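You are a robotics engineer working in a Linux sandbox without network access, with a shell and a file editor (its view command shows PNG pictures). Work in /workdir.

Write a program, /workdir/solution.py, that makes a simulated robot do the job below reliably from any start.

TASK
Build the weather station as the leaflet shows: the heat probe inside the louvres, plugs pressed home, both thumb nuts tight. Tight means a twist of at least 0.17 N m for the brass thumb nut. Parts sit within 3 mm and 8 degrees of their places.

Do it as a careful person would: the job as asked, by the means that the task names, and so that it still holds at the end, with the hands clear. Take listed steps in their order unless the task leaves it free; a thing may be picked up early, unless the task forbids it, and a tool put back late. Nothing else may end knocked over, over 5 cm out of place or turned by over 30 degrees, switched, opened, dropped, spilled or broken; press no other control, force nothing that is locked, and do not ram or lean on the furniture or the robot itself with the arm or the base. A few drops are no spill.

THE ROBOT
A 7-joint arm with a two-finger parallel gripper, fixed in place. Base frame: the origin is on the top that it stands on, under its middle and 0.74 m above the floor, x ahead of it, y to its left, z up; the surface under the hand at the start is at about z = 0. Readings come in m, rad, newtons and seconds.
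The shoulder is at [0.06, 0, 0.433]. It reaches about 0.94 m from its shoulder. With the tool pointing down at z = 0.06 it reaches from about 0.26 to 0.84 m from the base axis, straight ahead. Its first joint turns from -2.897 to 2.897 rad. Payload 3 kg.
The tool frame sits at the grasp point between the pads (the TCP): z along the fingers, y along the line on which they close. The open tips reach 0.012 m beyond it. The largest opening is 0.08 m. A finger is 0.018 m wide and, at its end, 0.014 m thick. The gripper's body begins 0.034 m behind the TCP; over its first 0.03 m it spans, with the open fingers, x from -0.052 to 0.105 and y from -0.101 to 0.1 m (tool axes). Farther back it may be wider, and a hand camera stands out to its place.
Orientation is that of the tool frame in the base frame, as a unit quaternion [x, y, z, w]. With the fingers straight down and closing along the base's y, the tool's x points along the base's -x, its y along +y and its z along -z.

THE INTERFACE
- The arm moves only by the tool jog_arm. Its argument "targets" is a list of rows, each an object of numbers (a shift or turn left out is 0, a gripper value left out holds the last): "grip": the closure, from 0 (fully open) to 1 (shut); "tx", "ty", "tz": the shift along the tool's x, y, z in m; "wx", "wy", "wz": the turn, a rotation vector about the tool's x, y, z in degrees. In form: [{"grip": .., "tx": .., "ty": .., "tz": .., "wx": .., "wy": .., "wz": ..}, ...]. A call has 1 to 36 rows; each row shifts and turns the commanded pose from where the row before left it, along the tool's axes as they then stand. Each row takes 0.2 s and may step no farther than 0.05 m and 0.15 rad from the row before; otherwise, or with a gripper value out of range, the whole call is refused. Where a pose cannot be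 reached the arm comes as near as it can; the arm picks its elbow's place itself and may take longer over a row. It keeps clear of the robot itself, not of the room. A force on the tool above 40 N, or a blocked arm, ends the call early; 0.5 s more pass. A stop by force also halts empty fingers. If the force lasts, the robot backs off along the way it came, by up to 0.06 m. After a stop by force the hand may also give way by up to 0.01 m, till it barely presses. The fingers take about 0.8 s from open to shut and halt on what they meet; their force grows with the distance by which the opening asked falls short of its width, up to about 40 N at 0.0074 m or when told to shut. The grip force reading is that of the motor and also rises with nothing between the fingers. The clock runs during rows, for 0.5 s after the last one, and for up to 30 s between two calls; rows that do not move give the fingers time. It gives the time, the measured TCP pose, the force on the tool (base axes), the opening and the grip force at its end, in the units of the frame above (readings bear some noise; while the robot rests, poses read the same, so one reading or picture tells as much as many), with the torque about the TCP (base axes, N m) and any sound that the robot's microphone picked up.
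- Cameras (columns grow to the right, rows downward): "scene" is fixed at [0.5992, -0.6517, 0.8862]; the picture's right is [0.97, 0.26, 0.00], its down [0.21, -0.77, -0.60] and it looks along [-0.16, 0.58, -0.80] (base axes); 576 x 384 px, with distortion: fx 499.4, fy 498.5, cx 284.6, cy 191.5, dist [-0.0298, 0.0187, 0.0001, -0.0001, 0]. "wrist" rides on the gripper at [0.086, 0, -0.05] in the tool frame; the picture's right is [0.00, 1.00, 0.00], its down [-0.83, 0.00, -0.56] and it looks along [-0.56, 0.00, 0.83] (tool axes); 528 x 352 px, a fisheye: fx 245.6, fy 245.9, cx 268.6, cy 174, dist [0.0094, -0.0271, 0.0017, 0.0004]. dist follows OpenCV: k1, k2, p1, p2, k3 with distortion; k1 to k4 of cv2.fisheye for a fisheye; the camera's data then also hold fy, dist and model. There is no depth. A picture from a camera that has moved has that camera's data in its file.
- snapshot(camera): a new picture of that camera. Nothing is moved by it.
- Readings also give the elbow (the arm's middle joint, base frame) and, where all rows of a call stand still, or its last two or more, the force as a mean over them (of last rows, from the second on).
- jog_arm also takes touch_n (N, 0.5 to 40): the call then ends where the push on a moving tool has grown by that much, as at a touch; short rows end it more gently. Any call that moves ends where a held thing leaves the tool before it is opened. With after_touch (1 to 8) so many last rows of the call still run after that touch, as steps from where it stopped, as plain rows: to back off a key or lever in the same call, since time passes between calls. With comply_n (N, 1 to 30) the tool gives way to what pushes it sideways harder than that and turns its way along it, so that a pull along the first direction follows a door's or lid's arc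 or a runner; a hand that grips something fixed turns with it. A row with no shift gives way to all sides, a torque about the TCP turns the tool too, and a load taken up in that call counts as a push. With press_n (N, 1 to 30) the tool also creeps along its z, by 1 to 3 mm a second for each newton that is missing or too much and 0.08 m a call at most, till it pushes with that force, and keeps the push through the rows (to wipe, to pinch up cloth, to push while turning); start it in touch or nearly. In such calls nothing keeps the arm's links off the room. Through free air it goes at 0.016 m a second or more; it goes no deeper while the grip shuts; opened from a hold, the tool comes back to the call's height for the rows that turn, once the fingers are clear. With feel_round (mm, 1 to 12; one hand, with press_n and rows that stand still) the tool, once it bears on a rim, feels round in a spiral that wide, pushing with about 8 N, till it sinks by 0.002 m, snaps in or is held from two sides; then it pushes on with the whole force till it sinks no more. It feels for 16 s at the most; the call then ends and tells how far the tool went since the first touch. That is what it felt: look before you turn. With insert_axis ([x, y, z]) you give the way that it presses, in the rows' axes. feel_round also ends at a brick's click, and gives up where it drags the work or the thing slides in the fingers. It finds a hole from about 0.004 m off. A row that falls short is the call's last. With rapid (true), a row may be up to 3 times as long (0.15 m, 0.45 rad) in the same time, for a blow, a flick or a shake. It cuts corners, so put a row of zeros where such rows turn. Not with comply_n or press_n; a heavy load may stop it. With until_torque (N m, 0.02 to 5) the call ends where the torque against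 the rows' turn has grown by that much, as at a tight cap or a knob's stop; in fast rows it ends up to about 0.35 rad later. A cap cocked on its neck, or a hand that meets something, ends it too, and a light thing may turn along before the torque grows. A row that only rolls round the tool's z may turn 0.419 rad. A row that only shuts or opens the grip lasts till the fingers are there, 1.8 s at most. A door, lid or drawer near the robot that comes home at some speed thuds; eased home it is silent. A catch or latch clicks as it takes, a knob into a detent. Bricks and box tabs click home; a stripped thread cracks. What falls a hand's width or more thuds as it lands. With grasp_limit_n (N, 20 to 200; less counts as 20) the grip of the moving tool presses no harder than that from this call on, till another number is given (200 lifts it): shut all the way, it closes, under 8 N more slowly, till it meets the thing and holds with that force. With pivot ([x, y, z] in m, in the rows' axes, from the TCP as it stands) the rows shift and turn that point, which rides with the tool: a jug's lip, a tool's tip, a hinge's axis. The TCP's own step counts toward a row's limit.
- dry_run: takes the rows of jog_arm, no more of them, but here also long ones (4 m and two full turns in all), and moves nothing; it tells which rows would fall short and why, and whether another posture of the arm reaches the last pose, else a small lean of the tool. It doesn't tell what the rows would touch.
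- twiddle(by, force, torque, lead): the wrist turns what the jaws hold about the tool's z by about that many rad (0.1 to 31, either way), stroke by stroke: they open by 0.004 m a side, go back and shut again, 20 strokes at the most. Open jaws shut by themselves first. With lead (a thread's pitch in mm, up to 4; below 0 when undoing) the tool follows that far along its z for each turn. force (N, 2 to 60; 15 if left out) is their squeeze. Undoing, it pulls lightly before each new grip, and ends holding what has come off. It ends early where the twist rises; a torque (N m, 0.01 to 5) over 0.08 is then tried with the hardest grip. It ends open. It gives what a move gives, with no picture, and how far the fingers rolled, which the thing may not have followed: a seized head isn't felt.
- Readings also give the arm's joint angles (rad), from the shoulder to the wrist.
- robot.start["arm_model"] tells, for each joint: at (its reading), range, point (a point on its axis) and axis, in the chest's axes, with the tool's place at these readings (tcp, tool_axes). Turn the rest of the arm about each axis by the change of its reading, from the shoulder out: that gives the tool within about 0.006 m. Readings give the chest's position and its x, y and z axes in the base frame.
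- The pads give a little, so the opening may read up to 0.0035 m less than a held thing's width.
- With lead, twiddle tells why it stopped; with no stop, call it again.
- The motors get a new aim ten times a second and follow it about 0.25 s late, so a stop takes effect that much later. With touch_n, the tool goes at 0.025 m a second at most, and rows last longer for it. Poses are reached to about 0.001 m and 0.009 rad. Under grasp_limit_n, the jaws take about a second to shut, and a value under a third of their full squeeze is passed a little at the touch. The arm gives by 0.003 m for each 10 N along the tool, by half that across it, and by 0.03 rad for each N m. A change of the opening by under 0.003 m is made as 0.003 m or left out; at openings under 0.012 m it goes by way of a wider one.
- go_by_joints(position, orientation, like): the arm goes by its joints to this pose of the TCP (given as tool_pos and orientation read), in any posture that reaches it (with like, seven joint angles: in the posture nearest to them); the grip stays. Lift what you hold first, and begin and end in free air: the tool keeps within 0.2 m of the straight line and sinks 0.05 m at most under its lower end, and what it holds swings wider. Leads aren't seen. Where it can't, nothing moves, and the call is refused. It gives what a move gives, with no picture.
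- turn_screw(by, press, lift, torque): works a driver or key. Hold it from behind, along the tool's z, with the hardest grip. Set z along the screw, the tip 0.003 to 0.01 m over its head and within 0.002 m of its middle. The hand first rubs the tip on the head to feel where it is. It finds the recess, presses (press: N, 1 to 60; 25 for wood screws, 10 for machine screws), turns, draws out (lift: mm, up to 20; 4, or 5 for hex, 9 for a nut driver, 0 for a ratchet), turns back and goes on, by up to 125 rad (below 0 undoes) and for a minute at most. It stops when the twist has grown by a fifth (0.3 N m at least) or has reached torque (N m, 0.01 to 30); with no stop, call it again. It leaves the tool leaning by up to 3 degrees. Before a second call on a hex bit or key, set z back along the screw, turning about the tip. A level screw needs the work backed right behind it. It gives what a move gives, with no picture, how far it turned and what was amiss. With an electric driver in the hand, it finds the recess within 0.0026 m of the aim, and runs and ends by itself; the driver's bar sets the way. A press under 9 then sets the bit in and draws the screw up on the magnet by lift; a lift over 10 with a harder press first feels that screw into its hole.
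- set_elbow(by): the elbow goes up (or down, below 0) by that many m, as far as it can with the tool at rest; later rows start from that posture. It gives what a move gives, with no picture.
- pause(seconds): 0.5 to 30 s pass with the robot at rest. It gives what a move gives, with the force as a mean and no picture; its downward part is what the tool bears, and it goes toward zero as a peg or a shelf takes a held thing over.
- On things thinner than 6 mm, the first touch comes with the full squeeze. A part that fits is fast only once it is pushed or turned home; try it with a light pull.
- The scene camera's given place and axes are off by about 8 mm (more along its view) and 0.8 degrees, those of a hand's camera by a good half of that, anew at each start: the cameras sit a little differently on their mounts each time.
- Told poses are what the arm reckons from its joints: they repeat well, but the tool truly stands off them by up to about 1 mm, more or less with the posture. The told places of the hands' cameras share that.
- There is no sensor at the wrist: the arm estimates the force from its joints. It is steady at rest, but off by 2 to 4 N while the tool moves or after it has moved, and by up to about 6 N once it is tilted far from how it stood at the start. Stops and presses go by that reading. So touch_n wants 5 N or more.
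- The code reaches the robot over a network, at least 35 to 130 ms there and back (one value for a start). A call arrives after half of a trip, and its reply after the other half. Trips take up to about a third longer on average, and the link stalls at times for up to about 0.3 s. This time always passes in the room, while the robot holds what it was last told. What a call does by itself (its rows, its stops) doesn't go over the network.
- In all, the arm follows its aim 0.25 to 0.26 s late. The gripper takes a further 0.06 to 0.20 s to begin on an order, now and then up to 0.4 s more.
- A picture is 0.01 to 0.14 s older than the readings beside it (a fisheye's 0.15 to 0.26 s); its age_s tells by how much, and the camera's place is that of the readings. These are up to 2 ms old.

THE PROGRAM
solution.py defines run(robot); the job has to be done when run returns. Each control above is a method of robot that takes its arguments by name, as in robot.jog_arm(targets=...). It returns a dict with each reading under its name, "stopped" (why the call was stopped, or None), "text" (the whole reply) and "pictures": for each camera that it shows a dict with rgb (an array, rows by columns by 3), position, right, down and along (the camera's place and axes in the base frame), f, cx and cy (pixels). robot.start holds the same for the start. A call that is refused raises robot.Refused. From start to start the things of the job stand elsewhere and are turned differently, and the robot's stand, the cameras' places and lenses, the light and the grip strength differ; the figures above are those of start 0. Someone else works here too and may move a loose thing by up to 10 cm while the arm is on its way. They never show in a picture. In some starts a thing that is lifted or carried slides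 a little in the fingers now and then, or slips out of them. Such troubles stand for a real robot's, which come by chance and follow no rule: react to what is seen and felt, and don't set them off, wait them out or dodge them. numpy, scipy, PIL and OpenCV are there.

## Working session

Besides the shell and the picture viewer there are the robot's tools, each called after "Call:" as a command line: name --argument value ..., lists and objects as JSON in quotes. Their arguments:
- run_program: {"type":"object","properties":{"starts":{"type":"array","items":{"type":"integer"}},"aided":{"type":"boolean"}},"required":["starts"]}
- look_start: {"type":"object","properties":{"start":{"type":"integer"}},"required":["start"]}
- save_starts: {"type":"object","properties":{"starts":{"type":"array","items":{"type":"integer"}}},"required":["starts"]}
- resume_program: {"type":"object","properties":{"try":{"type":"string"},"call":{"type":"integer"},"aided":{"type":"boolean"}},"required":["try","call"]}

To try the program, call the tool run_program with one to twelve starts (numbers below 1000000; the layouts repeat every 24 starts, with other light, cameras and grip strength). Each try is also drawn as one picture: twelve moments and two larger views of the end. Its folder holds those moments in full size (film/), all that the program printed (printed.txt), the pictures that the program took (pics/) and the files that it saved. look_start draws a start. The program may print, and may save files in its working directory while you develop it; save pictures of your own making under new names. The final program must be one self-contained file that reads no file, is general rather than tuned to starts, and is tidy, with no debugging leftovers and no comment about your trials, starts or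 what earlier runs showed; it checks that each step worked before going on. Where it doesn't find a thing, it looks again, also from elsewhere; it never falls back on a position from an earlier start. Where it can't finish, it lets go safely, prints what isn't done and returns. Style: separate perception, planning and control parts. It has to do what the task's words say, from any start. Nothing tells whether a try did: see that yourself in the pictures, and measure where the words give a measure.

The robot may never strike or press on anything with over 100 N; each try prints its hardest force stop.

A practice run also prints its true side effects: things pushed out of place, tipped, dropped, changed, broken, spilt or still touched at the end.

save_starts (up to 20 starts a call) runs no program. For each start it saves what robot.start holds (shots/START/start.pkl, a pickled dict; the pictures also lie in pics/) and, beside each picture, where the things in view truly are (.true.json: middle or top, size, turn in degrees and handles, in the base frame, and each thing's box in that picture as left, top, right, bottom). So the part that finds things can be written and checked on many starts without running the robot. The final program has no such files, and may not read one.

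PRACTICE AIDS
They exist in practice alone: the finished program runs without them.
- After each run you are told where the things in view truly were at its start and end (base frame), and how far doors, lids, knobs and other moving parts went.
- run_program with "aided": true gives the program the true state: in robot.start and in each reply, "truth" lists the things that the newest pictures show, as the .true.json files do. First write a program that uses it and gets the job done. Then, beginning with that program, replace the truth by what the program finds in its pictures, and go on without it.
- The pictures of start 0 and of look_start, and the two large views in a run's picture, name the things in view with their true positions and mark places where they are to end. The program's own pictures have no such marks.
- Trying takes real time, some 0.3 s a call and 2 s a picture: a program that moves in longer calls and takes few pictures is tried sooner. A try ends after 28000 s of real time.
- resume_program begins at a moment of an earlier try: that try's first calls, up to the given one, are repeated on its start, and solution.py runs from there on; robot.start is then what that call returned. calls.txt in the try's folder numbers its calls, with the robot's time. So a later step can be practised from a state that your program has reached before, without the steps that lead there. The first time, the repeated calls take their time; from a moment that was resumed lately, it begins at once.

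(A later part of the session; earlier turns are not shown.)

Call:
run_program --starts '[0,3,4,5,17,19,22,23]' --aided true

```text
start 0: the program ran to its end; ended at 2012 s after 1139 calls; force stops 0; side effects: none; picture: runs/017_start0/film.png
truly, at the start (base frame, m): purple cell pack middle [0.447, -0.251, 0.015], turned -91.0 degrees; screen louvre middle [0.189, -0.062, 0.008], turned 20.0 degrees; screen louvre middle [0.281, 0.144, 0.014], turned -45.0 degrees; screen louvre middle [0.348, 0.211, 0.014], turned -45.0 degrees; screen louvre middle [0.31, 0.015, 0.014], turned 45.0 degrees; screen louvre middle [0.408, 0.112, 0.014], turned 45.0 degrees; screen roof middle [0.516, 0.064, 0.021], turned -45.0 degrees; cup wheel middle [0.761, -0.154, 0.022], turned 89.0 degrees; wind vane middle [0.671, -0.045, 0.022], turned -52.0 degrees; heat probe middle [0.509, -0.233, 0.039], turned -45.0 degrees; smoke sniffer middle [0.384, -0.12, 0.019], turned -145.0 degrees; logger board middle [0.576, -0.222, 0.016], turned 155.0 degrees; radio module middle [0.622, -0.191, 0.014], turned -77.0 degrees; brass thumb nut middle [0.259, -0.17, 0.007], turned -48.0 degrees; brass thumb nut middle [0.349, -0.086, 0.013], turned 126.0 degrees; cross arm middle [0.615, -0.035, 0.037], turned -45.0 degrees
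truly, at the end (base frame, m): purple cell pack middle [0.507, -0.138, 0.027], turned -45.0 degrees; screen louvre middle [0.189, -0.062, 0.008], turned 20.0 degrees; screen louvre middle [0.281, 0.143, 0.014], turned -45.0 degrees; screen louvre middle [0.348, 0.21, 0.014], turned -45.0 degrees; screen louvre middle [0.311, 0.015, 0.014], turned 45.0 degrees; screen louvre middle [0.408, 0.112, 0.014], turned 45.0 degrees; screen roof middle [0.516, 0.063, 0.021], turned -45.0 degrees; cup wheel middle [0.383, -0.342, 0.016], turned 61.0 degrees; wind vane middle [0.512, -0.399, 0.016], turned -91.0 degrees; heat probe middle [0.438, -0.034, 0.049], turned 45.0 degrees; smoke sniffer middle [0.407, -0.064, 0.03], turned 158.0 degrees; logger board middle [0.48, -0.105, 0.03], turned 134.0 degrees; radio module middle [0.677, -0.215, 0.015], turned -177.0 degrees; brass thumb nut middle [0.259, -0.17, 0.007], turned -48.0 degrees; brass thumb nut middle [0.35, -0.086, 0.013], turned 126.0 degrees; cross arm middle [0.336, -0.197, 0.026], turned 98.0 degrees
Stopped, because it lay awkwardly.
Not done: radio module, screen louvre, screen louvre, screen louvre, screen louvre, screen louvre, screen roof, thumb nut, thumb nut, solar panel, stub aerial, cross arm, wind vane, cup wheel.

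start 3: the program ran to its end; ended at 2304 s after 1358 calls; force stops 0; side effects: none; picture: runs/017_start3/film.png
truly, at the start (base frame, m): purple cell pack middle [0.678, 0.16, 0.017], turned 145.0 degrees; screen louvre middle [0.34, 0.162, 0.011], turned 86.0 degrees; screen louvre middle [0.147, 0.3, 0.014], turned 0.0 degrees; screen louvre middle [0.172, 0.413, 0.014], turned -70.0 degrees; screen louvre middle [0.367, 0.028, 0.008], turned -95.0 degrees; screen louvre middle [0.259, 0.368, 0.014], turned 90.0 degrees; screen roof middle [0.37, 0.41, 0.021], turned 0.0 degrees; cup wheel middle [0.718, 0.487, 0.017], turned 59.0 degrees; wind vane middle [0.619, 0.435, 0.022], turned -45.0 degrees; heat probe middle [0.575, 0.195, 0.039], turned 0.0 degrees; smoke sniffer middle [0.508, 0.101, 0.013], turned -133.0 degrees; logger board middle [0.562, 0.242, 0.016], turned 17.0 degrees; radio module middle [0.621, 0.25, 0.014], turned 84.0 degrees; brass thumb nut middle [0.442, 0.085, 0.007], turned 108.0 degrees; brass thumb nut middle [0.747, 0.196, 0.013], turned 11.0 degrees; cross arm middle [0.51, 0.41, 0.037], turned 0.0 degrees
truly, at the end (base frame, m): purple cell pack middle [0.506, 0.262, 0.027], turned 0.0 degrees; screen louvre middle [0.34, 0.16, 0.011], turned 86.0 degrees; screen louvre middle [0.147, 0.3, 0.014], turned 0.0 degrees; screen louvre middle [0.172, 0.413, 0.014], turned -70.0 degrees; screen louvre middle [0.367, 0.028, 0.008], turned -95.0 degrees; screen louvre middle [0.259, 0.368, 0.014], turned 90.0 degrees; screen roof middle [0.37, 0.41, 0.021], turned 0.0 degrees; cup wheel middle [0.721, 0.488, 0.016], turned 62.0 degrees; wind vane middle [0.62, 0.435, 0.022], turned -45.0 degrees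; heat probe middle [0.384, 0.285, 0.049], turned 137.0 degrees; smoke sniffer middle [0.384, 0.242, 0.03], turned -133.0 degrees; logger board middle [0.464, 0.265, 0.03], turned 1.0 degrees; radio module middle [0.436, 0.263, 0.024], turned 161.0 degrees; brass thumb nut middle [0.442, 0.085, 0.007], turned 108.0 degrees; brass thumb nut middle [0.747, 0.196, 0.013], turned 11.0 degrees; cross arm middle [0.51, 0.41, 0.037], turned 0.0 degrees
Stopped, because it lay awkwardly.
Not done: radio module, screen louvre, screen louvre, screen louvre, screen louvre, screen louvre, screen roof, thumb nut, thumb nut, solar panel, stub aerial, cross arm, wind vane, cup wheel.

start 4: the program ran to its end; ended at 3718 s after 1496 calls; force stops 0; side effects: none; picture: runs/017_start4/film.png
truly, at the start (base frame, m): purple cell pack middle [0.512, -0.351, 0.011], turned 134.0 degrees; screen louvre middle [0.214, 0.076, 0.014], turned -45.0 degrees; screen louvre middle [0.3, 0.158, 0.014], turned -156.0 degrees; screen louvre middle [0.404, 0.239, 0.011], turned 44.0 degrees; screen louvre middle [0.296, 0.001, 0.014], turned -130.0 degrees; screen louvre middle [0.408, 0.112, 0.014], turned 45.0 degrees; screen roof middle [0.516, 0.064, 0.021], turned -45.0 degrees; cup wheel middle [0.735, -0.184, 0.022], turned -148.0 degrees; wind vane middle [0.647, -0.139, 0.022], turned 91.0 degrees; heat probe middle [0.509, -0.233, 0.039], turned -45.0 degrees; smoke sniffer middle [0.417, -0.13, 0.019], turned 68.0 degrees; logger board middle [0.569, -0.18, 0.019], turned -45.0 degrees; radio module middle [0.597, -0.24, 0.013], turned -134.0 degrees; brass thumb nut middle [0.569, -0.296, 0.013], turned -137.0 degrees; brass thumb nut middle [0.284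, -0.139, 0.007], turned 156.0 degrees; cross arm middle [0.615, -0.035, 0.037], turned -45.0 degrees
truly, at the end (base frame, m): purple cell pack middle [0.505, -0.137, 0.027], turned -45.0 degrees; screen louvre middle [0.436, -0.034, 0.095], turned -45.0 degrees; screen louvre middle [0.437, -0.034, 0.065], turned 135.0 degrees; screen louvre middle [0.436, -0.034, 0.05], turned -45.0 degrees; screen louvre middle [0.436, -0.034, 0.08], turned 135.0 degrees; screen louvre middle [0.436, -0.034, 0.035], turned -45.0 degrees; screen roof middle [0.322, -0.252, 0.015], turned -120.0 degrees; cup wheel middle [0.455, -0.445, 0.016], turned -149.0 degrees; wind vane middle [0.342, 0.152, 0.022], turned -180.0 degrees; heat probe middle [0.437, -0.034, 0.049], turned 45.0 degrees; smoke sniffer middle [0.406, -0.064, 0.03], turned 40.0 degrees; logger board middle [0.479, -0.104, 0.03], turned -44.0 degrees; radio module middle [0.479, -0.105, 0.045], turned 137.0 degrees; brass thumb nut middle [0.569, -0.296, 0.013], turned -136.0 degrees; brass thumb nut middle [0.284, -0.139, 0.007], turned 156.0 degrees; cross arm middle [0.399, -0.34, 0.026], turned 30.0 degrees
Stopped, because it lay awkwardly.
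Not done: screen louvre, screen louvre, screen louvre, screen louvre, screen louvre, screen roof, thumb nut, thumb nut, solar panel, stub aerial, cross arm, wind vane, cup wheel.

start 5: the program ran to its end; ended at 1911 s after 940 calls; force stops 0; side effects: none; picture: runs/017_start5/film.png
truly, at the start (base frame, m): purple cell pack middle [0.714, 0.008, 0.011], turned 175.0 degrees; screen louvre middle [0.197, 0.205, 0.014], turned 0.0 degrees; screen louvre middle [0.197, 0.3, 0.014], turned 0.0 degrees; screen louvre middle [0.197, 0.395, 0.014], turned 0.0 degrees; screen louvre middle [0.309, 0.23, 0.014], turned 90.0 degrees; screen louvre middle [0.309, 0.368, 0.014], turned 90.0 degrees; screen roof middle [0.42, 0.41, 0.021], turned 0.0 degrees; cup wheel middle [0.757, 0.486, 0.018], turned 72.0 degrees; wind vane middle [0.642, 0.327, 0.022], turned -7.0 degrees; heat probe middle [0.625, 0.195, 0.039], turned 0.0 degrees; smoke sniffer middle [0.803, 0.215, 0.019], turned -141.0 degrees; logger board middle [0.63, 0.275, 0.019], turned 0.0 degrees; radio module middle [0.671, 0.412, 0.014], turned 137.0 degrees; brass thumb nut middle [0.386, 0.172, 0.013], turned -42.0 degrees; brass thumb nut middle [0.365, 0.041, 0.007], turned -163.0 degrees; cross arm middle [0.56, 0.41, 0.037], turned 0.0 degrees
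truly, at the end (base frame, m): 
Stopped, because it lay awkwardly.
Not done: radio module, screen louvre, screen louvre, screen louvre, screen louvre, screen louvre, screen roof, thumb nut, thumb nut, solar panel, stub aerial, cross arm, wind vane, cup wheel.

start 17: the program did not end by itself; ended at 46 s after 25 calls; force stops 0; side effects: none; picture: runs/017_start17/film.png
truly, at the start (base frame, m): purple cell pack middle [0.258, -0.123, 0.011], turned -111.0 degrees; screen louvre middle [0.178, 0.112, 0.014], turned -45.0 degrees; screen louvre middle [0.245, 0.179, 0.014], turned -45.0 degrees; screen louvre middle [0.313, 0.246, 0.014], turned -45.0 degrees; screen louvre middle [0.275, 0.05, 0.014], turned 45.0 degrees; screen louvre middle [0.373, 0.148, 0.014], turned 45.0 degrees; screen roof middle [0.504, 0.081, 0.021], turned -125.0 degrees; cup wheel middle [0.776, -0.085, 0.016], turned 60.0 degrees; wind vane middle [0.582, -0.042, 0.022], turned 137.0 degrees; heat probe middle [0.474, -0.198, 0.039], turned -45.0 degrees; smoke sniffer middle [0.325, -0.069, 0.019], turned -51.0 degrees; logger board middle [0.582, -0.112, 0.018], turned 131.0 degrees; radio module middle [0.544, -0.096, 0.014], turned -45.0 degrees; brass thumb nut middle [0.186, -0.058, 0.007], turned -84.0 degrees; brass thumb nut middle [0.428, -0.228, 0.009], turned -136.0 degrees; cross arm middle [0.58, 0.0, 0.037], turned -45.0 degrees
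truly, at the end (base frame, m): purple cell pack middle [0.258, -0.123, 0.011], turned -111.0 degrees; screen louvre middle [0.178, 0.112, 0.014], turned -45.0 degrees; screen louvre middle [0.245, 0.179, 0.014], turned -45.0 degrees; screen louvre middle [0.313, 0.246, 0.014], turned -45.0 degrees; screen louvre middle [0.275, 0.05, 0.014], turned 45.0 degrees; screen louvre middle [0.373, 0.148, 0.014], turned 45.0 degrees; screen roof middle [0.504, 0.081, 0.021], turned -125.0 degrees; cup wheel middle [0.776, -0.085, 0.016], turned 60.0 degrees; wind vane middle [0.582, -0.042, 0.022], turned 137.0 degrees; heat probe middle [0.474, -0.198, 0.039], turned -45.0 degrees; smoke sniffer middle [0.325, -0.069, 0.019], turned -51.0 degrees; logger board middle [0.582, -0.112, 0.018], turned 131.0 degrees; radio module middle [0.544, -0.096, 0.014], turned -45.0 degrees; brass thumb nut middle [0.186, -0.058, 0.007], turned -84.0 degrees; brass thumb nut middle [0.428, -0.228, 0.009], turned -136.0 degrees; cross arm middle [0.58, 0.0, 0.037], turned -45.0 degrees

start 19: the program did not end by itself; ended at 47 s after 25 calls; force stops 0; side effects: none; picture: runs/017_start19/film.png
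truly, at the start (base frame, m): purple cell pack middle [0.502, 0.176, 0.017], turned -51.0 degrees; screen louvre middle [0.197, 0.205, 0.014], turned 0.0 degrees; screen louvre middle [0.197, 0.3, 0.014], turned 0.0 degrees; screen louvre middle [0.197, 0.395, 0.014], turned 0.0 degrees; screen louvre middle [0.309, 0.23, 0.014], turned 90.0 degrees; screen louvre middle [0.309, 0.368, 0.014], turned 90.0 degrees; screen roof middle [0.42, 0.41, 0.021], turned 0.0 degrees; cup wheel middle [0.783, 0.457, 0.022], turned 53.0 degrees; wind vane middle [0.634, 0.345, 0.022], turned 4.0 degrees; heat probe middle [0.625, 0.195, 0.039], turned 0.0 degrees; smoke sniffer middle [0.581, 0.14, 0.013], turned 161.0 degrees; logger board middle [0.63, 0.275, 0.019], turned 0.0 degrees; radio module middle [0.688, 0.256, 0.015], turned 157.0 degrees; brass thumb nut middle [0.394, 0.16, 0.013], turned -6.0 degrees; brass thumb nut middle [0.413, 0.103, 0.007], turned 2.0 degrees; cross arm middle [0.56, 0.41, 0.037], turned 0.0 degrees
truly, at the end (base frame, m): purple cell pack middle [0.502, 0.176, 0.017], turned -51.0 degrees; screen louvre middle [0.197, 0.205, 0.014], turned 0.0 degrees; screen louvre middle [0.197, 0.3, 0.014], turned 0.0 degrees; screen louvre middle [0.197, 0.395, 0.014], turned 0.0 degrees; screen louvre middle [0.309, 0.23, 0.014], turned 90.0 degrees; screen louvre middle [0.309, 0.368, 0.014], turned 90.0 degrees; screen roof middle [0.42, 0.41, 0.021], turned 0.0 degrees; cup wheel middle [0.783, 0.457, 0.022], turned 53.0 degrees; wind vane middle [0.634, 0.345, 0.022], turned 4.0 degrees; heat probe middle [0.625, 0.195, 0.039], turned 0.0 degrees; smoke sniffer middle [0.581, 0.14, 0.013], turned 161.0 degrees; logger board middle [0.63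, 0.275, 0.019], turned 0.0 degrees; radio module middle [0.688, 0.256, 0.015], turned 157.0 degrees; brass thumb nut middle [0.394, 0.16, 0.013], turned -6.0 degrees; brass thumb nut middle [0.413, 0.103, 0.007], turned 2.0 degrees; cross arm middle [0.56, 0.41, 0.037], turned 0.0 degrees

start 22: the program ran to its end; ended at 1986 s after 1316 calls; force stops 0; side effects: none; picture: runs/017_start22/film.png
truly, at the start (base frame, m): purple cell pack middle [0.509, 0.142, 0.016], turned 152.0 degrees; screen louvre middle [0.299, 0.02, 0.008], turned 70.0 degrees; screen louvre middle [0.097, 0.3, 0.014], turned 0.0 degrees; screen louvre middle [0.108, 0.396, 0.014], turned -94.0 degrees; screen louvre middle [0.209, 0.23, 0.014], turned 90.0 degrees; screen louvre middle [0.209, 0.368, 0.014], turned 90.0 degrees; screen roof middle [0.32, 0.41, 0.021], turned 0.0 degrees; cup wheel middle [0.658, 0.42, 0.022], turned -7.0 degrees; wind vane middle [0.574, 0.343, 0.022], turned -73.0 degrees; heat probe middle [0.525, 0.195, 0.039], turned 0.0 degrees; smoke sniffer middle [0.471, 0.04, 0.013], turned -170.0 degrees; logger board middle [0.523, 0.236, 0.016], turned 103.0 degrees; radio module middle [0.529, 0.321, 0.014], turned 7.0 degrees; brass thumb nut middle [0.31, 0.142, 0.008], turned -139.0 degrees; brass thumb nut middle [0.687, 0.101, 0.007], turned 151.0 degrees; cross arm middle [0.46, 0.41, 0.037], turned 0.0 degrees
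truly, at the end (base frame, m): purple cell pack middle [0.454, 0.261, 0.027], turned 0.0 degrees; screen louvre middle [0.299, 0.02, 0.008], turned 70.0 degrees; screen louvre middle [0.097, 0.3, 0.014], turned 0.0 degrees; screen louvre middle [0.108, 0.396, 0.014], turned -94.0 degrees; screen louvre middle [0.209, 0.23, 0.014], turned 90.0 degrees; screen louvre middle [0.209, 0.368, 0.014], turned 90.0 degrees; screen roof middle [0.32, 0.41, 0.021], turned 0.0 degrees; cup wheel middle [0.658, 0.42, 0.022], turned -7.0 degrees; wind vane middle [0.574, 0.344, 0.022], turned -73.0 degrees; heat probe middle [0.333, 0.285, 0.049], turned 45.0 degrees; smoke sniffer middle [0.332, 0.242, 0.03], turned -86.0 degrees; logger board middle [0.413, 0.265, 0.03], turned 0.0 degrees; radio module middle [0.532, 0.049, 0.008], turned -90.0 degrees; brass thumb nut middle [0.31, 0.142, 0.008], turned -139.0 degrees; brass thumb nut middle [0.687, 0.101, 0.007], turned 151.0 degrees; cross arm middle [0.46, 0.41, 0.037], turned 0.0 degrees
Stopped, because it did not go in.
Not done: radio module, screen louvre, screen louvre, screen louvre, screen louvre, screen louvre, screen roof, thumb nut, thumb nut, solar panel, stub aerial, cross arm, wind vane, cup wheel.

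start 23: the program did not end by itself; ended at 46 s after 25 calls; force stops 0; side effects: none; picture: runs/017_start23/film.png
truly, at the start (base frame, m): purple cell pack middle [0.739, 0.141, 0.016], turned 29.0 degrees; screen louvre middle [0.247, 0.205, 0.014], turned 0.0 degrees; screen louvre middle [0.247, 0.3, 0.014], turned 0.0 degrees; screen louvre middle [0.241, 0.465, 0.014], turned 4.0 degrees; screen louvre middle [0.378, 0.132, 0.011], turned 103.0 degrees; screen louvre middle [0.359, 0.368, 0.014], turned 90.0 degrees; screen roof middle [0.47, 0.41, 0.021], turned 0.0 degrees; cup wheel middle [0.788, 0.411, 0.022], turned 0.0 degrees; wind vane middle [0.707, 0.374, 0.022], turned 90.0 degrees; heat probe middle [0.675, 0.195, 0.039], turned 0.0 degrees; smoke sniffer middle [0.825, 0.237, 0.019], turned -165.0 degrees; logger board middle [0.666, 0.328, 0.018], turned 17.0 degrees; radio module middle [0.7, 0.27, 0.015], turned 97.0 degrees; brass thumb nut middle [0.686, 0.141, 0.008], turned 60.0 degrees; brass thumb nut middle [0.594, 0.141, 0.01], turned -99.0 degrees; cross arm middle [0.61, 0.41, 0.037], turned 0.0 degrees
truly, at the end (base frame, m): purple cell pack middle [0.739, 0.141, 0.016], turned 29.0 degrees; screen louvre middle [0.247, 0.205, 0.014], turned 0.0 degrees; screen louvre middle [0.247, 0.3, 0.014], turned 0.0 degrees; screen louvre middle [0.241, 0.465, 0.014], turned 4.0 degrees; screen louvre middle [0.378, 0.132, 0.011], turned 103.0 degrees; screen louvre middle [0.359, 0.368, 0.014], turned 90.0 degrees; screen roof middle [0.47, 0.41, 0.021], turned 0.0 degrees; cup wheel middle [0.788, 0.411, 0.022], turned 0.0 degrees; wind vane middle [0.707, 0.374, 0.022], turned 90.0 degrees;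 heat probe middle [0.675, 0.195, 0.039], turned 0.0 degrees; smoke sniffer middle [0.825, 0.237, 0.019], turned -165.0 degrees; logger board middle [0.666, 0.328, 0.018], turned 17.0 degrees; radio module middle [0.7, 0.27, 0.015], turned 97.0 degrees; brass thumb nut middle [0.686, 0.141, 0.008], turned 60.0 degrees; brass thumb nut middle [0.594, 0.141, 0.01], turned -99.0 degrees; cross arm middle [0.61, 0.41, 0.037], turned 0.0 degrees
```

```bash
cd /workdir && free -m && nproc && ls runs | tail -12 && cat src/s6_job.py
```

```text
               total        used        free      shared  buff/cache   available
Mem:            3984         279        3755          13         148        3705
Swap:              0           0           0
2
015_start2
015_start4
015_start7
016_start2
017_start0
017_start17
017_start19
017_start22
017_start23
017_start3
017_start4
017_start5


# ======================================================================================
# The job
# ======================================================================================

SEARCH_ORDER = (ROOF, LOUVRE, CELL, PROBE, CROSS_ARM, SOLAR, LOGGER, VANE, NUT, CUP_WHEEL, AERIAL, SNIFFER, RADIO)
SURVEY_SPOTS = ((-0.24, 0.085), (0, 0.075), (0.25, 0.1), (0.23, -0.185), (0.03, -0.205), (-0.18, -0.165))
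ALL_RESTS = ("upright", "stable", "leaning", "propped")
ATTEMPTS = 12
NUT_GAP, NUT_SWEEP = 33 * MM, 84 * DEG


class Bench:
    """What is known of the work place.  The base may slide, so the built parts' poses are kept in its frame."""

    def __init__(self, mat):
        self.mat, self.base, self.loose, self.built = mat, Thing(BASE, mat.pose @ BASE_ON_MAT), [], {}

    def built_parts(self):
        return [Thing(seat.kind, self.base.pose @ pose) for seat, pose in self.built.items()]

    def station(self):
        """The base and all that is built on it, as one thing."""
        parts = [Thing(BASE, np.eye(4))] + [Thing(seat.kind, pose) for seat, pose in self.built.items()]
        return Thing(Kind("station", joined(parts)), self.base.pose)

    def around_station(self):
        return [Thing(HOLDERS, self.mat.pose)] + self.loose

    def things(self, but=None):
        things = self.built_parts() + [self.base] + self.around_station()
        return [thing for thing in things if thing is not but and thing.kind is not but]

    def furniture(self):
        return [Thing(kind, self.mat.pose) for kind in (LEAFLET, BIN, SHIRT)] + [Thing(STAND, np.eye(4))]

    def room(self, but=None):
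        return Room(self.mat, self.furniture() + self.things(but))

    def host_of(self, seat):
        return next(thing for thing in self.things() if thing.kind is seat.host)

    def goals_of(self, seat):
        """The poses in which a part sits as the leaflet shows.  The cell pack's print allows only one."""
        twins = seat.kind.twins[:1] if seat.kind is CELL else seat.kind.twins
        return [seat.pose_on(self.host_of(seat).pose) @ twin for twin in twins]

    def parkings_for(self, part):
        return [seat for seat in PARKINGS if seat.kind is part.kind and not overlap(part.at(self.goals_of(seat)[0]), self.loose)]

    def add(self, seat, goal):
        if seat.host is HOLDERS:
            self.loose.append(Thing(seat.kind, goal))
        else:
            self.built[seat] = inverse(self.base.pose) @ min(self.goals_of(seat), key=lambda pose: angle_between(pose, goal))

    def missing(self):
        known = [thing.kind for thing in self.things()]
        return [kind for kind in SEARCH_ORDER for _ in range(sum(seat.kind is kind for seat in SEATS) - known.count(kind))]


class Scout:
    """Takes the hand safely about the bench, and looks at things to keep the knowledge of the bench up to date."""

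    def __init__(self, arm):
        self.arm, self.camera, self.kinematics, self.bench = arm, arm.camera, arm.kinematics, None

    def picture(self):
        return Picture(self.camera, self.arm.snapshot(), self.arm.gap, self.bench and self.bench.mat, self.arm.held)

    def go(self, tool, opening=None):
        """Moves through free air to the pose, if there is a way."""
        arm = self.arm
        gaps = arm.gap, arm.gap if opening is None else opening
        route = plan_route(arm.tool, tool, arm.joints, gaps, arm.held, self.bench.room(), self.kinematics)
        if route:
            arm.travel(route, 1 if len(route) > 2 else 0.4, opening)
        return bool(route)

    def back_out(self, distance=45 * MM):
        """Draws the hand away from what it has been at."""
        arm = self.arm
        way = plan_way_out(arm.tool, arm.gap, arm.held, self.bench.room())
        if way[2] < 0.999: log("way out", way)  #DEV
        arm.travel([shift(way * distance) @ arm.tool], 0.2)

    def get_clear(self):
        for _ in range(4):
            if self.bench.room().clearance(self.arm.tool, self.arm.gap, self.arm.held) < 10 * MM:
                self.back_out(35 * MM)

    def look(self, target, *views):
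        """Pictures of the target from about these sides (swing, dip, distance), as far as they can be taken."""
        pictures = []
        for view in views:
            tools = plan_views(self.camera, target, *view, self.bench.room(), self.kinematics)
            if any(map(self.go, itertools.islice(tools, 6))):
                pictures.append(self.picture())
        return pictures

    def approach(self, tool, way, opening=None):
        """Comes near a pose from this way, and gives the pictures taken en route; none if there is no way in."""
        arm, room = self.arm, self.bench.room()
        views = [shift(way * (75 + more) * MM) @ tool @ shift(-60 * MM, side * MM, 0)
                 for more in (0, 30, 60) for side in (30, -30)]
        views = [view for view in views if room.clearance(view, opening or arm.gap, arm.held) > 12 * MM]
        pictures = [self.picture()] if any(self.go(view, opening) for view in views[:3]) else []
        if any(self.go(shift(way * back * MM) @ tool, opening) for back in (45, 30)):
            return pictures + [self.picture()]
        return []

    def find_bench(self):
        """Looks down from high up, first at what seems to be the mat and then further around, until the base shows."""
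        arm, kinematics, pictures = self.arm, self.kinematics, [self.picture()]
        for bearing in (None, None, None, 0, 0.7, None, 0, -0.7, None):
            mat = find_mat(pictures)
            if mat and bearing is None:
                self.bench = Bench(mat)
                swing = wrap(heading_of(mat.pose) + np.pi / 2 - kinematics.bearing(mat.centre)) / DEG
                pictures += self.look(mat.centre, (swing, 75, 0.42))
            elif bearing is not None:
                over = shift(kinematics.shoulder * [1, 1, 0]) @ turn(Z * bearing) @ shift(0.42, 0, 0.38) @ DOWN
                arm.travel([placed(arm.tool, np.r_[arm.tool[:2, 3], 0.38]), over], 0.6)
                pictures.append(self.picture())
            mat = find_mat(pictures)
            base = mat and find_base(mat, [pictures[-1].renewed(mat)])
            log("base", base and likeness(base, [pictures[-1].renewed(mat)]), base and mmdeg(Bench(mat).base, base))  #DEV
            if base:
                middle = apply(base.pose @ inverse(BASE_ON_MAT), 0 * X)
                return Bench(mat.at(shift(middle * [1, 1, 0]) @ turn(Z * heading_of(base.pose))))
        raise Setback("the base was not found")

    def tour(self):
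        return [picture for spot in SURVEY_SPOTS
                for picture in self.look(apply(self.bench.mat.pose, np.r_[spot, 0]), (0, 80, 0.28))]

    def survey(self):
        """Finds the bench, calibrates the camera on the base and finds the parts."""
        self.bench = bench = self.find_bench()
        pictures = self.look(bench.base.centre, (0, 75, 0.27)) + self.tour()
        pictures += self.look(bench.base.centre - 0.03 * Z, (-70, 56, 0.24), (20, 50, 0.24), (100, 70, 0.24), (170, 56, 0.24))
        base = calibrate(self.camera, bench.base, pictures)
        if not base:
            raise Setback("the base was not seen well enough")
        log("calib", len(pictures), mmdeg(self.camera.told_mount, self.camera.mount), mmdeg(bench.base, base))  #DEV
        bench.base = base.at(shift(base.pose[:3, 3]) @ turn(Z * heading_of(base.pose)))
        bench.mat = bench.mat.at(bench.base.pose @ inverse(BASE_ON_MAT))
        pictures = [picture.renewed(bench.mat) for picture in pictures]
        balance_colours(pictures[0])
        self.take_stock(pictures)

    def ballot(self, pictures, frame, half_size, **heights):
        ballot = Ballot(pictures, frame, half_size, **heights)
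        for thing in self.bench.things() + self.bench.furniture():
            ballot.strike_out(thing)
        return ballot

    def take_stock(self, pictures):
        """Finds all loose parts anew in pictures of the whole bench, and looks closer for those that are unclear."""
        bench, hints = self.bench, {}
        bench.loose = []
        ballot = self.ballot(pictures, bench.mat.pose @ shift(0, -0.07, 0), (0.48, 0.37))
        for least in (SURE, BELIEVABLE):
            for kind in bench.missing():
                score, thing = find(kind, ballot, bench.things())
                if score < 0.72: log("find", least, kind.name, score, thing and vs_truth(thing))  #DEV
                hints[kind] = thing or bench.base
                if score > least:
                    bench.loose.append(thing)
                    ballot.strike_out(thing)
        for kind in bench.missing():
            self.hunt(kind, hints[kind].centre)

    def search(self, kind, place, distance, reach):
        """The merit and the best match of a part that lies in any way within this reach of a place, also on things."""
        bench = self.bench
        pictures = self.look(place, (-50, 62, distance), (5, 90, distance), (60, 62, distance))
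        frame, floors, finds = placed(bench.mat.pose, place * [1, 1, 0]), [0], [(0, None)]
        screen = [part for part in bench.built_parts() if part.kind in (LOUVRE, ROOF)]
        if screen and norm((screen[-1].centre - place)[:2]) < reach:
            floors.append(screen[-1].pose[2, 3] + 15 * MM - MAT_TOP)
        for floor in floors if pictures else ():
            ballot = self.ballot(pictures, frame, [reach + kind.shape.radius] * 2, lifts=4, floor=floor)
            finds.append(find(kind, ballot, bench.things(), ALL_RESTS))
        best = max(finds, key=lambda entry: entry[0]); log("search", kind.name, place, distance, best[0], best[1] and best[1].centre, best[1] and vs_truth(best[1])); show("search", best[1], pictures, bench.things(), Thing(kind, shift(place)))  #DEV
        return max(finds, key=lambda entry: entry[0])

    def hunt(self, kind, place):
        """Looks for a missing part around this place and then all over the table, and looks closely at each likely find."""
        spots = apply(self.bench.mat.pose, [(x, y, 0) for x in (-0.4, -0.14, 0.12, 0.38) for y in (-0.36, -0.11, 0.14)])
        finds, inspected = [(BELIEVABLE, None)], []
        for spot in [place * [1, 1, 0]] + sorted(spots, key=lambda spot: norm(spot - place)):
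            score, thing = self.search(kind, spot, 0.26, 0.17)
            if score > 0.3 and all(norm(thing.centre - other) > 15 * MM for other in inspected):
                inspected.append(thing.centre)
                finds.append(self.search(kind, thing.centre, 0.13 + kind.shape.radius, 0.04))
                if finds[-1][0] > SURE:
                    break
        thing = max(finds, key=lambda entry: entry[0])[1]
        if thing:
            self.bench.loose.append(thing)

    def track_station(self, pictures, roam=0):
        seen = pictures and follow_station(self.bench.station(), pictures, self.bench.around_station(), roam)
        if seen:
            self.bench.base = self.bench.base.at(seen.pose)
        return bool(seen)

    def find_station(self):
        """Looks at the station from a distance, in case it has been moved."""
        pictures = self.look(self.bench.base.centre, (0, 85, 0.3), (-50, 60, 0.27), (50, 60, 0.27))
        if not any(self.track_station(pictures, roam) for roam in (8, 25, 60)):
            raise Setback("the station was not found")

    def locate_seat(self, seat, goal, pictures):
        """Corrects a goal pose by close pictures of the station and of the part that bears the seat."""
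        bench = self.bench
        on_host = inverse(bench.host_of(seat).pose) @ goal
        if seat.host is not HOLDERS and not (self.track_station(pictures) or self.track_station(pictures, 6)):
            raise Setback("the station is not where it was")
        host = bench.host_of(seat)
        if seat.host is not BASE:
            host = fit(host, pictures, doubt(1, 0.7), bench.things(seat.host))
            log("host", likeness(host, pictures, bench.things(seat.host))[0], mmdeg(bench.host_of(seat), host))  #DEV
        show("host", Thing(seat.kind, host.pose @ on_host), pictures, bench.things(seat.host), host)  #DEV
        return host.pose @ Thing(seat.kind, seat.pose_on(np.eye(4))).twin_near(on_host)

    def locate_held(self, pictures):
        """Corrects the held part's pose in the hand, and tells whether it showed there."""
        score, held = measure_held(self.arm.held, pictures, self.arm.gap)
        if score > 0.25:
            self.arm.held = held
        return score > 0.25

    def locate_nut(self, seat):
        """How far the nut that was put on last stands over its seat, or None.  The station is found anew without it."""
        bench, pictures = self.bench, [self.picture()]
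        del bench.built[seat]
        if not self.track_station(pictures):
            self.track_station(pictures, 6)
        height = measure_nut(Thing(NUT, seat.pose_on(bench.base.pose)), pictures, bench.things())
        bench.built[seat] = seat.pose_on(shift(Z * max(height or 0, 0)))
        return height

    def is_seated(self, seat, pictures):
        """Whether a part that was let go shows in its seat; in doubt it is looked at from the sides."""
        bench = self.bench
        for views in ((), ((-45, 50, 0.19), (45, 50, 0.19))):
            pictures = pictures + self.look(bench.built_parts()[-1].centre, *views)
            self.track_station(pictures)
            part, others = bench.built_parts()[-1], bench.built_parts()[:-1] + [bench.base]
            seen = fit(part, pictures, doubt((0.5, 0.5, 2), 1.5), others)
            score = likeness(seen, pictures, others)[0]
            log("after", score, mmdeg(part, seen), vs_truth(part)); show("after", seen, pictures, others)  #DEV
            if score > (0.3 if views else 0.45) and norm(seen.centre - part.centre) < (3 if views else 2) * MM:
                return True
        return False


class Builder:
    """Carries out the leaflet's steps, checks each one and tries again after setbacks."""

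    def __init__(self, robot):
        self.arm = Arm(robot)
        self.scout, self.kinematics = Scout(self.arm), self.arm.kinematics
        self.tried_grips, self.done = [], []

    @property
    def bench(self):
        return self.scout.bench

    def insist(self, step, *arguments):
        """Runs a step until it ends without a setback."""
        for attempt in range(ATTEMPTS):
            try:
                if attempt and self.bench:
                    self.recover(attempt)
                return step(*arguments)
            except Setback as setback:
                log("SETBACK", setback)  #DEV
                if attempt == ATTEMPTS - 1:
                    raise setback

    def recover(self, setbacks):
        """Gets the hand clear; when setbacks pile up, it also checks that things are where they are thought to be."""
        self.scout.get_clear()
        if setbacks % 2 == 0 and (self.bench.loose or self.bench.built):
            self.scout.find_station()
            if setbacks % 6 == 0 and not self.arm.held:
                self.scout.take_stock(self.scout.tour())

    def fetch(self, seat):
        """Takes a part for the seat.  If none lies so that it can be put there, one is laid out anew first."""
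        bench = self.bench
        if all(part.kind is not seat.kind for part in bench.loose):
            self.scout.hunt(seat.kind, self.arm.tool[:3, 3])
        parts = [part for part in bench.loose if part.kind is seat.kind]
        if not parts:
            raise Setback("it was not found")
        options, detour = [], 2.5 + 0.7 * len(self.tried_grips)
        for part in parts:
            part.pose, room = part.levelled().pose, bench.room(part)
            takes = plan_takes(part, room, self.kinematics)
            options += plan_transfers(takes, seat, bench.goals_of(seat), room, self.kinematics)
            if min((take.cost for take in options), default=np.inf) > 4.5:
                detours = plan_tumbles(takes)
                for parking in bench.parkings_for(part):
                    detours += plan_transfers(takes, parking, bench.goals_of(parking)[::3], room, self.kinematics)
                options += [replace(take, cost=take.cost + detour) for take in detours]
        for neighbour in sorted(bench.loose, key=lambda other: norm(other.centre - parts[0].centre))[1:3]:
            options = options or plan_tumbles(plan_takes(neighbour, bench.room(neighbour), self.kinematics))
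        log("plan", len(options))  #DEV
        bound_for = self.take(options).seat
        if bound_for is not seat:
            self.put(bound_for) if bound_for else self.set_down()
            raise Setback("it lay awkwardly")

    def take(self, takes):
        """Takes a part in the best of these ways that is unlike those tried before."""
        def cost(take):
            return take.cost + sum(norm(take.tool[:3, 3] - tool[:3, 3]) < 3 * MM and angle_between(take.tool, tool) < 0.45
                                   for tool in self.tried_grips)

        arm, scout, bench, pictures = self.arm, self.scout, self.bench, []
        for _ in range(min(len(takes), 6)):
            take = min(takes, key=cost)
            pictures = scout.approach(take.tool, -take.tool[:3, 2], take.opening)
            if pictures:
                break
            self.tried_grips.append(take.tool)
        if not pictures:
            raise Setback("there is no way to it")
        log("take", describe(take))  #DEV
        part = take.part
        self.confirm(part, pictures)
        if bench.room(part).crowding(take.tool, take.opening, -take.tool[:3, 2], -MM) == np.inf:
            raise Setback("there is no room for the hand")
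        self.tried_grips.append(take.tool)
        if not (arm.creep(take.tool @ shift(0, 0, -28 * MM), 5 * MM) and arm.creep(take.tool)):
            if norm(arm.tool[:3, 3] - take.tool[:3, 3]) > 3 * MM:
                raise Setback("the hand touched something")
            arm.glide(shift(Z * MM) @ arm.tool)
        self.confirm(part, pictures + [scout.picture()])
        arm.settle(placed(arm.aim, np.r_[take.tool[:2, 3], max(take.tool[2, 3], arm.tool[2, 3] - 0.5 * MM)]))
        held = centred(part.at(inverse(arm.tool) @ part.pose), take.grasp)
        arm.set_gap(0)
        log("shut", arm.gap / MM)  #DEV
        if abs(arm.gap + MM - take.grasp.width) > 3 * MM:
            arm.let_go(take.opening)
            raise Setback("the grip missed")
        bench.loose.remove(part)
        arm.held = held
        arm.glide(shift(Z * 35 * MM) @ arm.tool)
        if not scout.locate_held([scout.picture()]):
            self.set_down()
            raise Setback("it lay wrongly in the fingers")
        return take

    def confirm(self, part, pictures):
        """Corrects a loose part's pose by close pictures.  It is a setback if that upsets the plan."""
        others = self.bench.things(part)
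        score, seen = refine(part, pictures, others)
        log("seen", score, likeness(seen, pictures[-1:], others)[0], mmdeg(part, seen), vs_truth(seen)); show("AB", seen, pictures, others)  #DEV
        if score < 0.45 or likeness(seen, pictures[-1:], others)[0] < 0.2:
            self.bench.loose.remove(part)
            self.scout.get_clear()
            self.scout.hunt(part.kind, part.centre)
            raise Setback("it was not where it had been")
        before, part.pose = part.pose, seen.twin_near(part.pose)
        if part.kind is CELL:
            part.pose = read_print(part, pictures).pose
        if angle_between(before, part.pose) > 15 * DEG or norm(part.centre - part.at(before).centre) > 10 * MM:
            raise Setback("it lay otherwise than it had seemed")

    def set_down(self):
        """Lays the held part on a free spot, and looks how it has come to lie."""
        arm, scout, gap = self.arm, self.scout, self.arm.gap + RELEASE
        tool = next((tool for tool in plan_set_downs(arm.held, gap, self.bench.room(), self.kinematics)
                     if scout.go(shift(Z * 35 * MM) @ tool)), None)
        if tool is None:
            raise Setback("there is no place to lay it")
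        arm.creep(tool)
        part = arm.held.at(arm.tool @ arm.held.pose)
        log("set down", tilt_of(part.pose) / DEG, height_over_ground(part, self.bench.mat) / MM, lean_of(tool) / DEG)  #DEV
        self.bench.loose.append(part)
        arm.let_go(gap)
        scout.back_out(60 * MM)
        self.bench.loose.remove(part)
        scout.hunt(part.kind, part.centre)

    def choose_goal(self, seat, goals):
        """The goal pose that suits the present grip best.  If none does, the part is laid down to be taken anew."""
        pairs = [(goal @ inverse(self.arm.held.pose), self.arm.gap + RELEASE) for goal in goals]
        costs = seating_costs(seat, pairs, self.bench.room(), self.kinematics, -1.5 * MM)
        if costs.min() == np.inf:
            self.scout.get_clear()
            self.set_down()
            raise Setback("it could not be put in as it was held")
        return goals[costs.argmin()]

    def enter(self, seat):
        """Brings the held part into its socket or onto its rods.  Gives its goal pose and its height over that.

        When it lands on the rim, it is lifted and tried a little to the side.
        """
        def tool_at(height, offset=(0, 0)):
            return shift(*offset, height) @ goal @ inverse(arm.held.pose)

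        arm, scout, entry, touches = self.arm, self.scout, seat.entry * MM, []
        goal = self.choose_goal(seat, self.bench.goals_of(seat))
        pictures = scout.approach(tool_at(entry), Z)
        if not pictures:
            self.set_down()
            raise Setback("there was no way to its place")
        scout.locate_held(pictures)
        goal = self.choose_goal(seat, [scout.locate_seat(seat, goal, pictures)])
        for poke in range(16):
            if poke % 4 == 0:
                before = tool_at(0) @ arm.held.pose, arm.held.pose
                arm.travel([tool_at(entry + 12 * MM)], 0.2)
                pictures = pictures[:2 * (not poke)] + [scout.picture()]
                scout.locate_held(pictures[-1:])
                goal = self.choose_goal(seat, [scout.locate_seat(seat, goal, pictures)])
                if norm((tool_at(0) @ before[1] - before[0])[:2, 3]) > 1.5 * MM:
                    touches = []
            lowest = -4 * MM
            if seat.kind is LOUVRE:
                lowest = self.bench.room().shortfall(tool_at(0), arm.gap + RELEASE, entry)
            offset = plan_poke(touches)
            arm.sink_to(tool_at(entry + 3 * MM, offset))
            free = (arm.creep(tool_at(entry - 5 * MM, offset), MM) and arm.creep(placed(arm.tool, np.r_[
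                arm.tool[:2, 3], tool_at(lowest)[2, 3]]), 4 * MM if seat.kind is LOUVRE else 1.2 * MM))
            touches.append((arm.tool @ arm.held.pose - goal)[:3, 3])
            log("poke", touches[-1] / MM, "free" * free, "ray", unit(goal[:3, 3] - pictures[-1].pose[:3, 3]) if not poke else "")  #DEV
            if free and seat.kind is not LOUVRE:
                break
            if touches[-1][2] < entry - 3.5 * MM:
                return goal, touches[-1][2]
        raise Setback("it did not go in")

    def put(self, seat):
        """Puts the held part in its seat, presses it home, lets go and checks the result."""
        arm, scout, bench, snaps = self.arm, self.scout, self.bench, self.arm.snaps
        goal, height = self.enter(seat)
        if seat.kind not in (LOUVRE, NUT) and arm.snaps == snaps:
            arm.push(PLUG_PUSH if seat.plug else SEATING_PUSH, arm.tool[2, 3] - height - 5 * MM)
        if seat.kind is CELL and OPT.get("cellpush"): arm.push(26, arm.tool[2, 3] - 5 * MM)  #DEV
        bench.add(seat, goal)
        arm.let_go(arm.gap + RELEASE)
        scout.back_out()

    def press_home(self, part):
        """Presses on a plug's top with the shut fingers, for when it has slid in the grip instead of snapping in."""
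        arm = self.arm
        for tool in plan_presses(part, self.bench.room(part.kind), self.kinematics)[:6]:
            if self.scout.go(shift(Z * 25 * MM) @ tool, 0):
                if not arm.creep(shift(-Z * 3 * MM) @ tool, 1.5 * MM):
                    arm.push(PLUG_PUSH, tool[2, 3] - 5 * MM)
                return self.scout.back_out()

    def mount(self, seat, snaps):
        """Gets a part into its seat.  A plug is home once the count of snaps has risen; other parts are looked at."""
        arm, scout, bench = self.arm, self.scout, self.bench
        if arm.held and arm.held.kind is not seat.kind:
            self.set_down()
        if seat not in bench.built:
            if not arm.held:
                self.fetch(seat)
            provoke(self, seat)  #DEV
            self.put(seat)
        if seat.plug and arm.snaps == snaps:
            self.press_home(bench.built_parts()[-1])
        if seat.plug and OPT.get("check"): scout.is_seated(seat, [scout.picture()])  #DEV
        if seat.kind is NUT:
            seated = self.tighten(seat)
        else:
            seated = arm.snaps > snaps if seat.plug else scout.is_seated(seat, [scout.picture()])
        if not seated:
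            bench.loose.append(Thing(seat.kind, bench.base.pose @ bench.built.pop(seat)))
            raise Setback("it did not sit right")

    def tighten(self, seat):
        """Runs a nut down its rod by strokes until it sits on the roof and takes the twist; False if it is not there."""
        def grip(heading):
            return seat.pose_on(bench.base.pose) @ shift(Z * (FINGERTIP + 5 * MM)) @ turn(Z * heading) @ DOWN

        arm, scout, bench, twists = self.arm, self.scout, self.bench, []
        ends = np.array([[0], [np.pi]]) + [NUT_SWEEP / 2, -NUT_SWEEP / 2]
        strains = self.kinematics.strains([grip(heading) for heading in ends.ravel()], bench.room())
        heading = ends[strains.reshape(2, 2).max(1).argmin(), 0]
        if not scout.go(shift(Z * 35 * MM) @ grip(heading - NUT_SWEEP / 2), NUT_GAP):
            raise Setback("there is no way to the nut")
        for _ in range(9):
            height = scout.locate_nut(seat)
            if height is None:
                return False
            if height < 2.5 * MM and is_tight(twists):
                scout.back_out()
                return True
            for _ in range(7):
                arm.travel([placed(grip(heading), np.r_[grip(0)[:2, 3], max(arm.tool[2, 3], grip(0)[2, 3])])])
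                arm.settle(grip(heading))
                twists.append(arm.stroke(NUT_SWEEP, 20 if twists and twists[-1] > TIGHT / 2 else 8, NUT_GAP))
                if is_tight(twists):
                    break
        raise Setback("the nut did not get tight")

    def build(self):
        if not restore(self):  #DEV
            self.insist(self.scout.survey)
        for seat in SEATS:
            if seat in self.bench.built: continue  #DEV
            checkpoint(self, seat)  #DEV
            self.tried_grips = []
            self.insist(self.mount, seat, self.arm.snaps)
            self.done.append(seat)

    def withdraw(self):
        """Lays down what is still held and takes the hand up and away."""
        self.scout.get_clear()
        if self.arm.held:
            self.set_down()
        self.scout.look(self.bench.base.centre, (0, 60, 0.36))


def run(robot):
    builder = Builder(robot)
    try:
        builder.build()
    except Setback as setback:
        print(f"Stopped, because {setback}.")
    if builder.bench:
        with suppress(Setback):
            builder.insist(builder.withdraw)
    undone = [seat.kind.name for seat in SEATS if seat not in builder.done]
    print("Not done: " + ", ".join(undone) + "." if undone else "The weather station is built.")
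```

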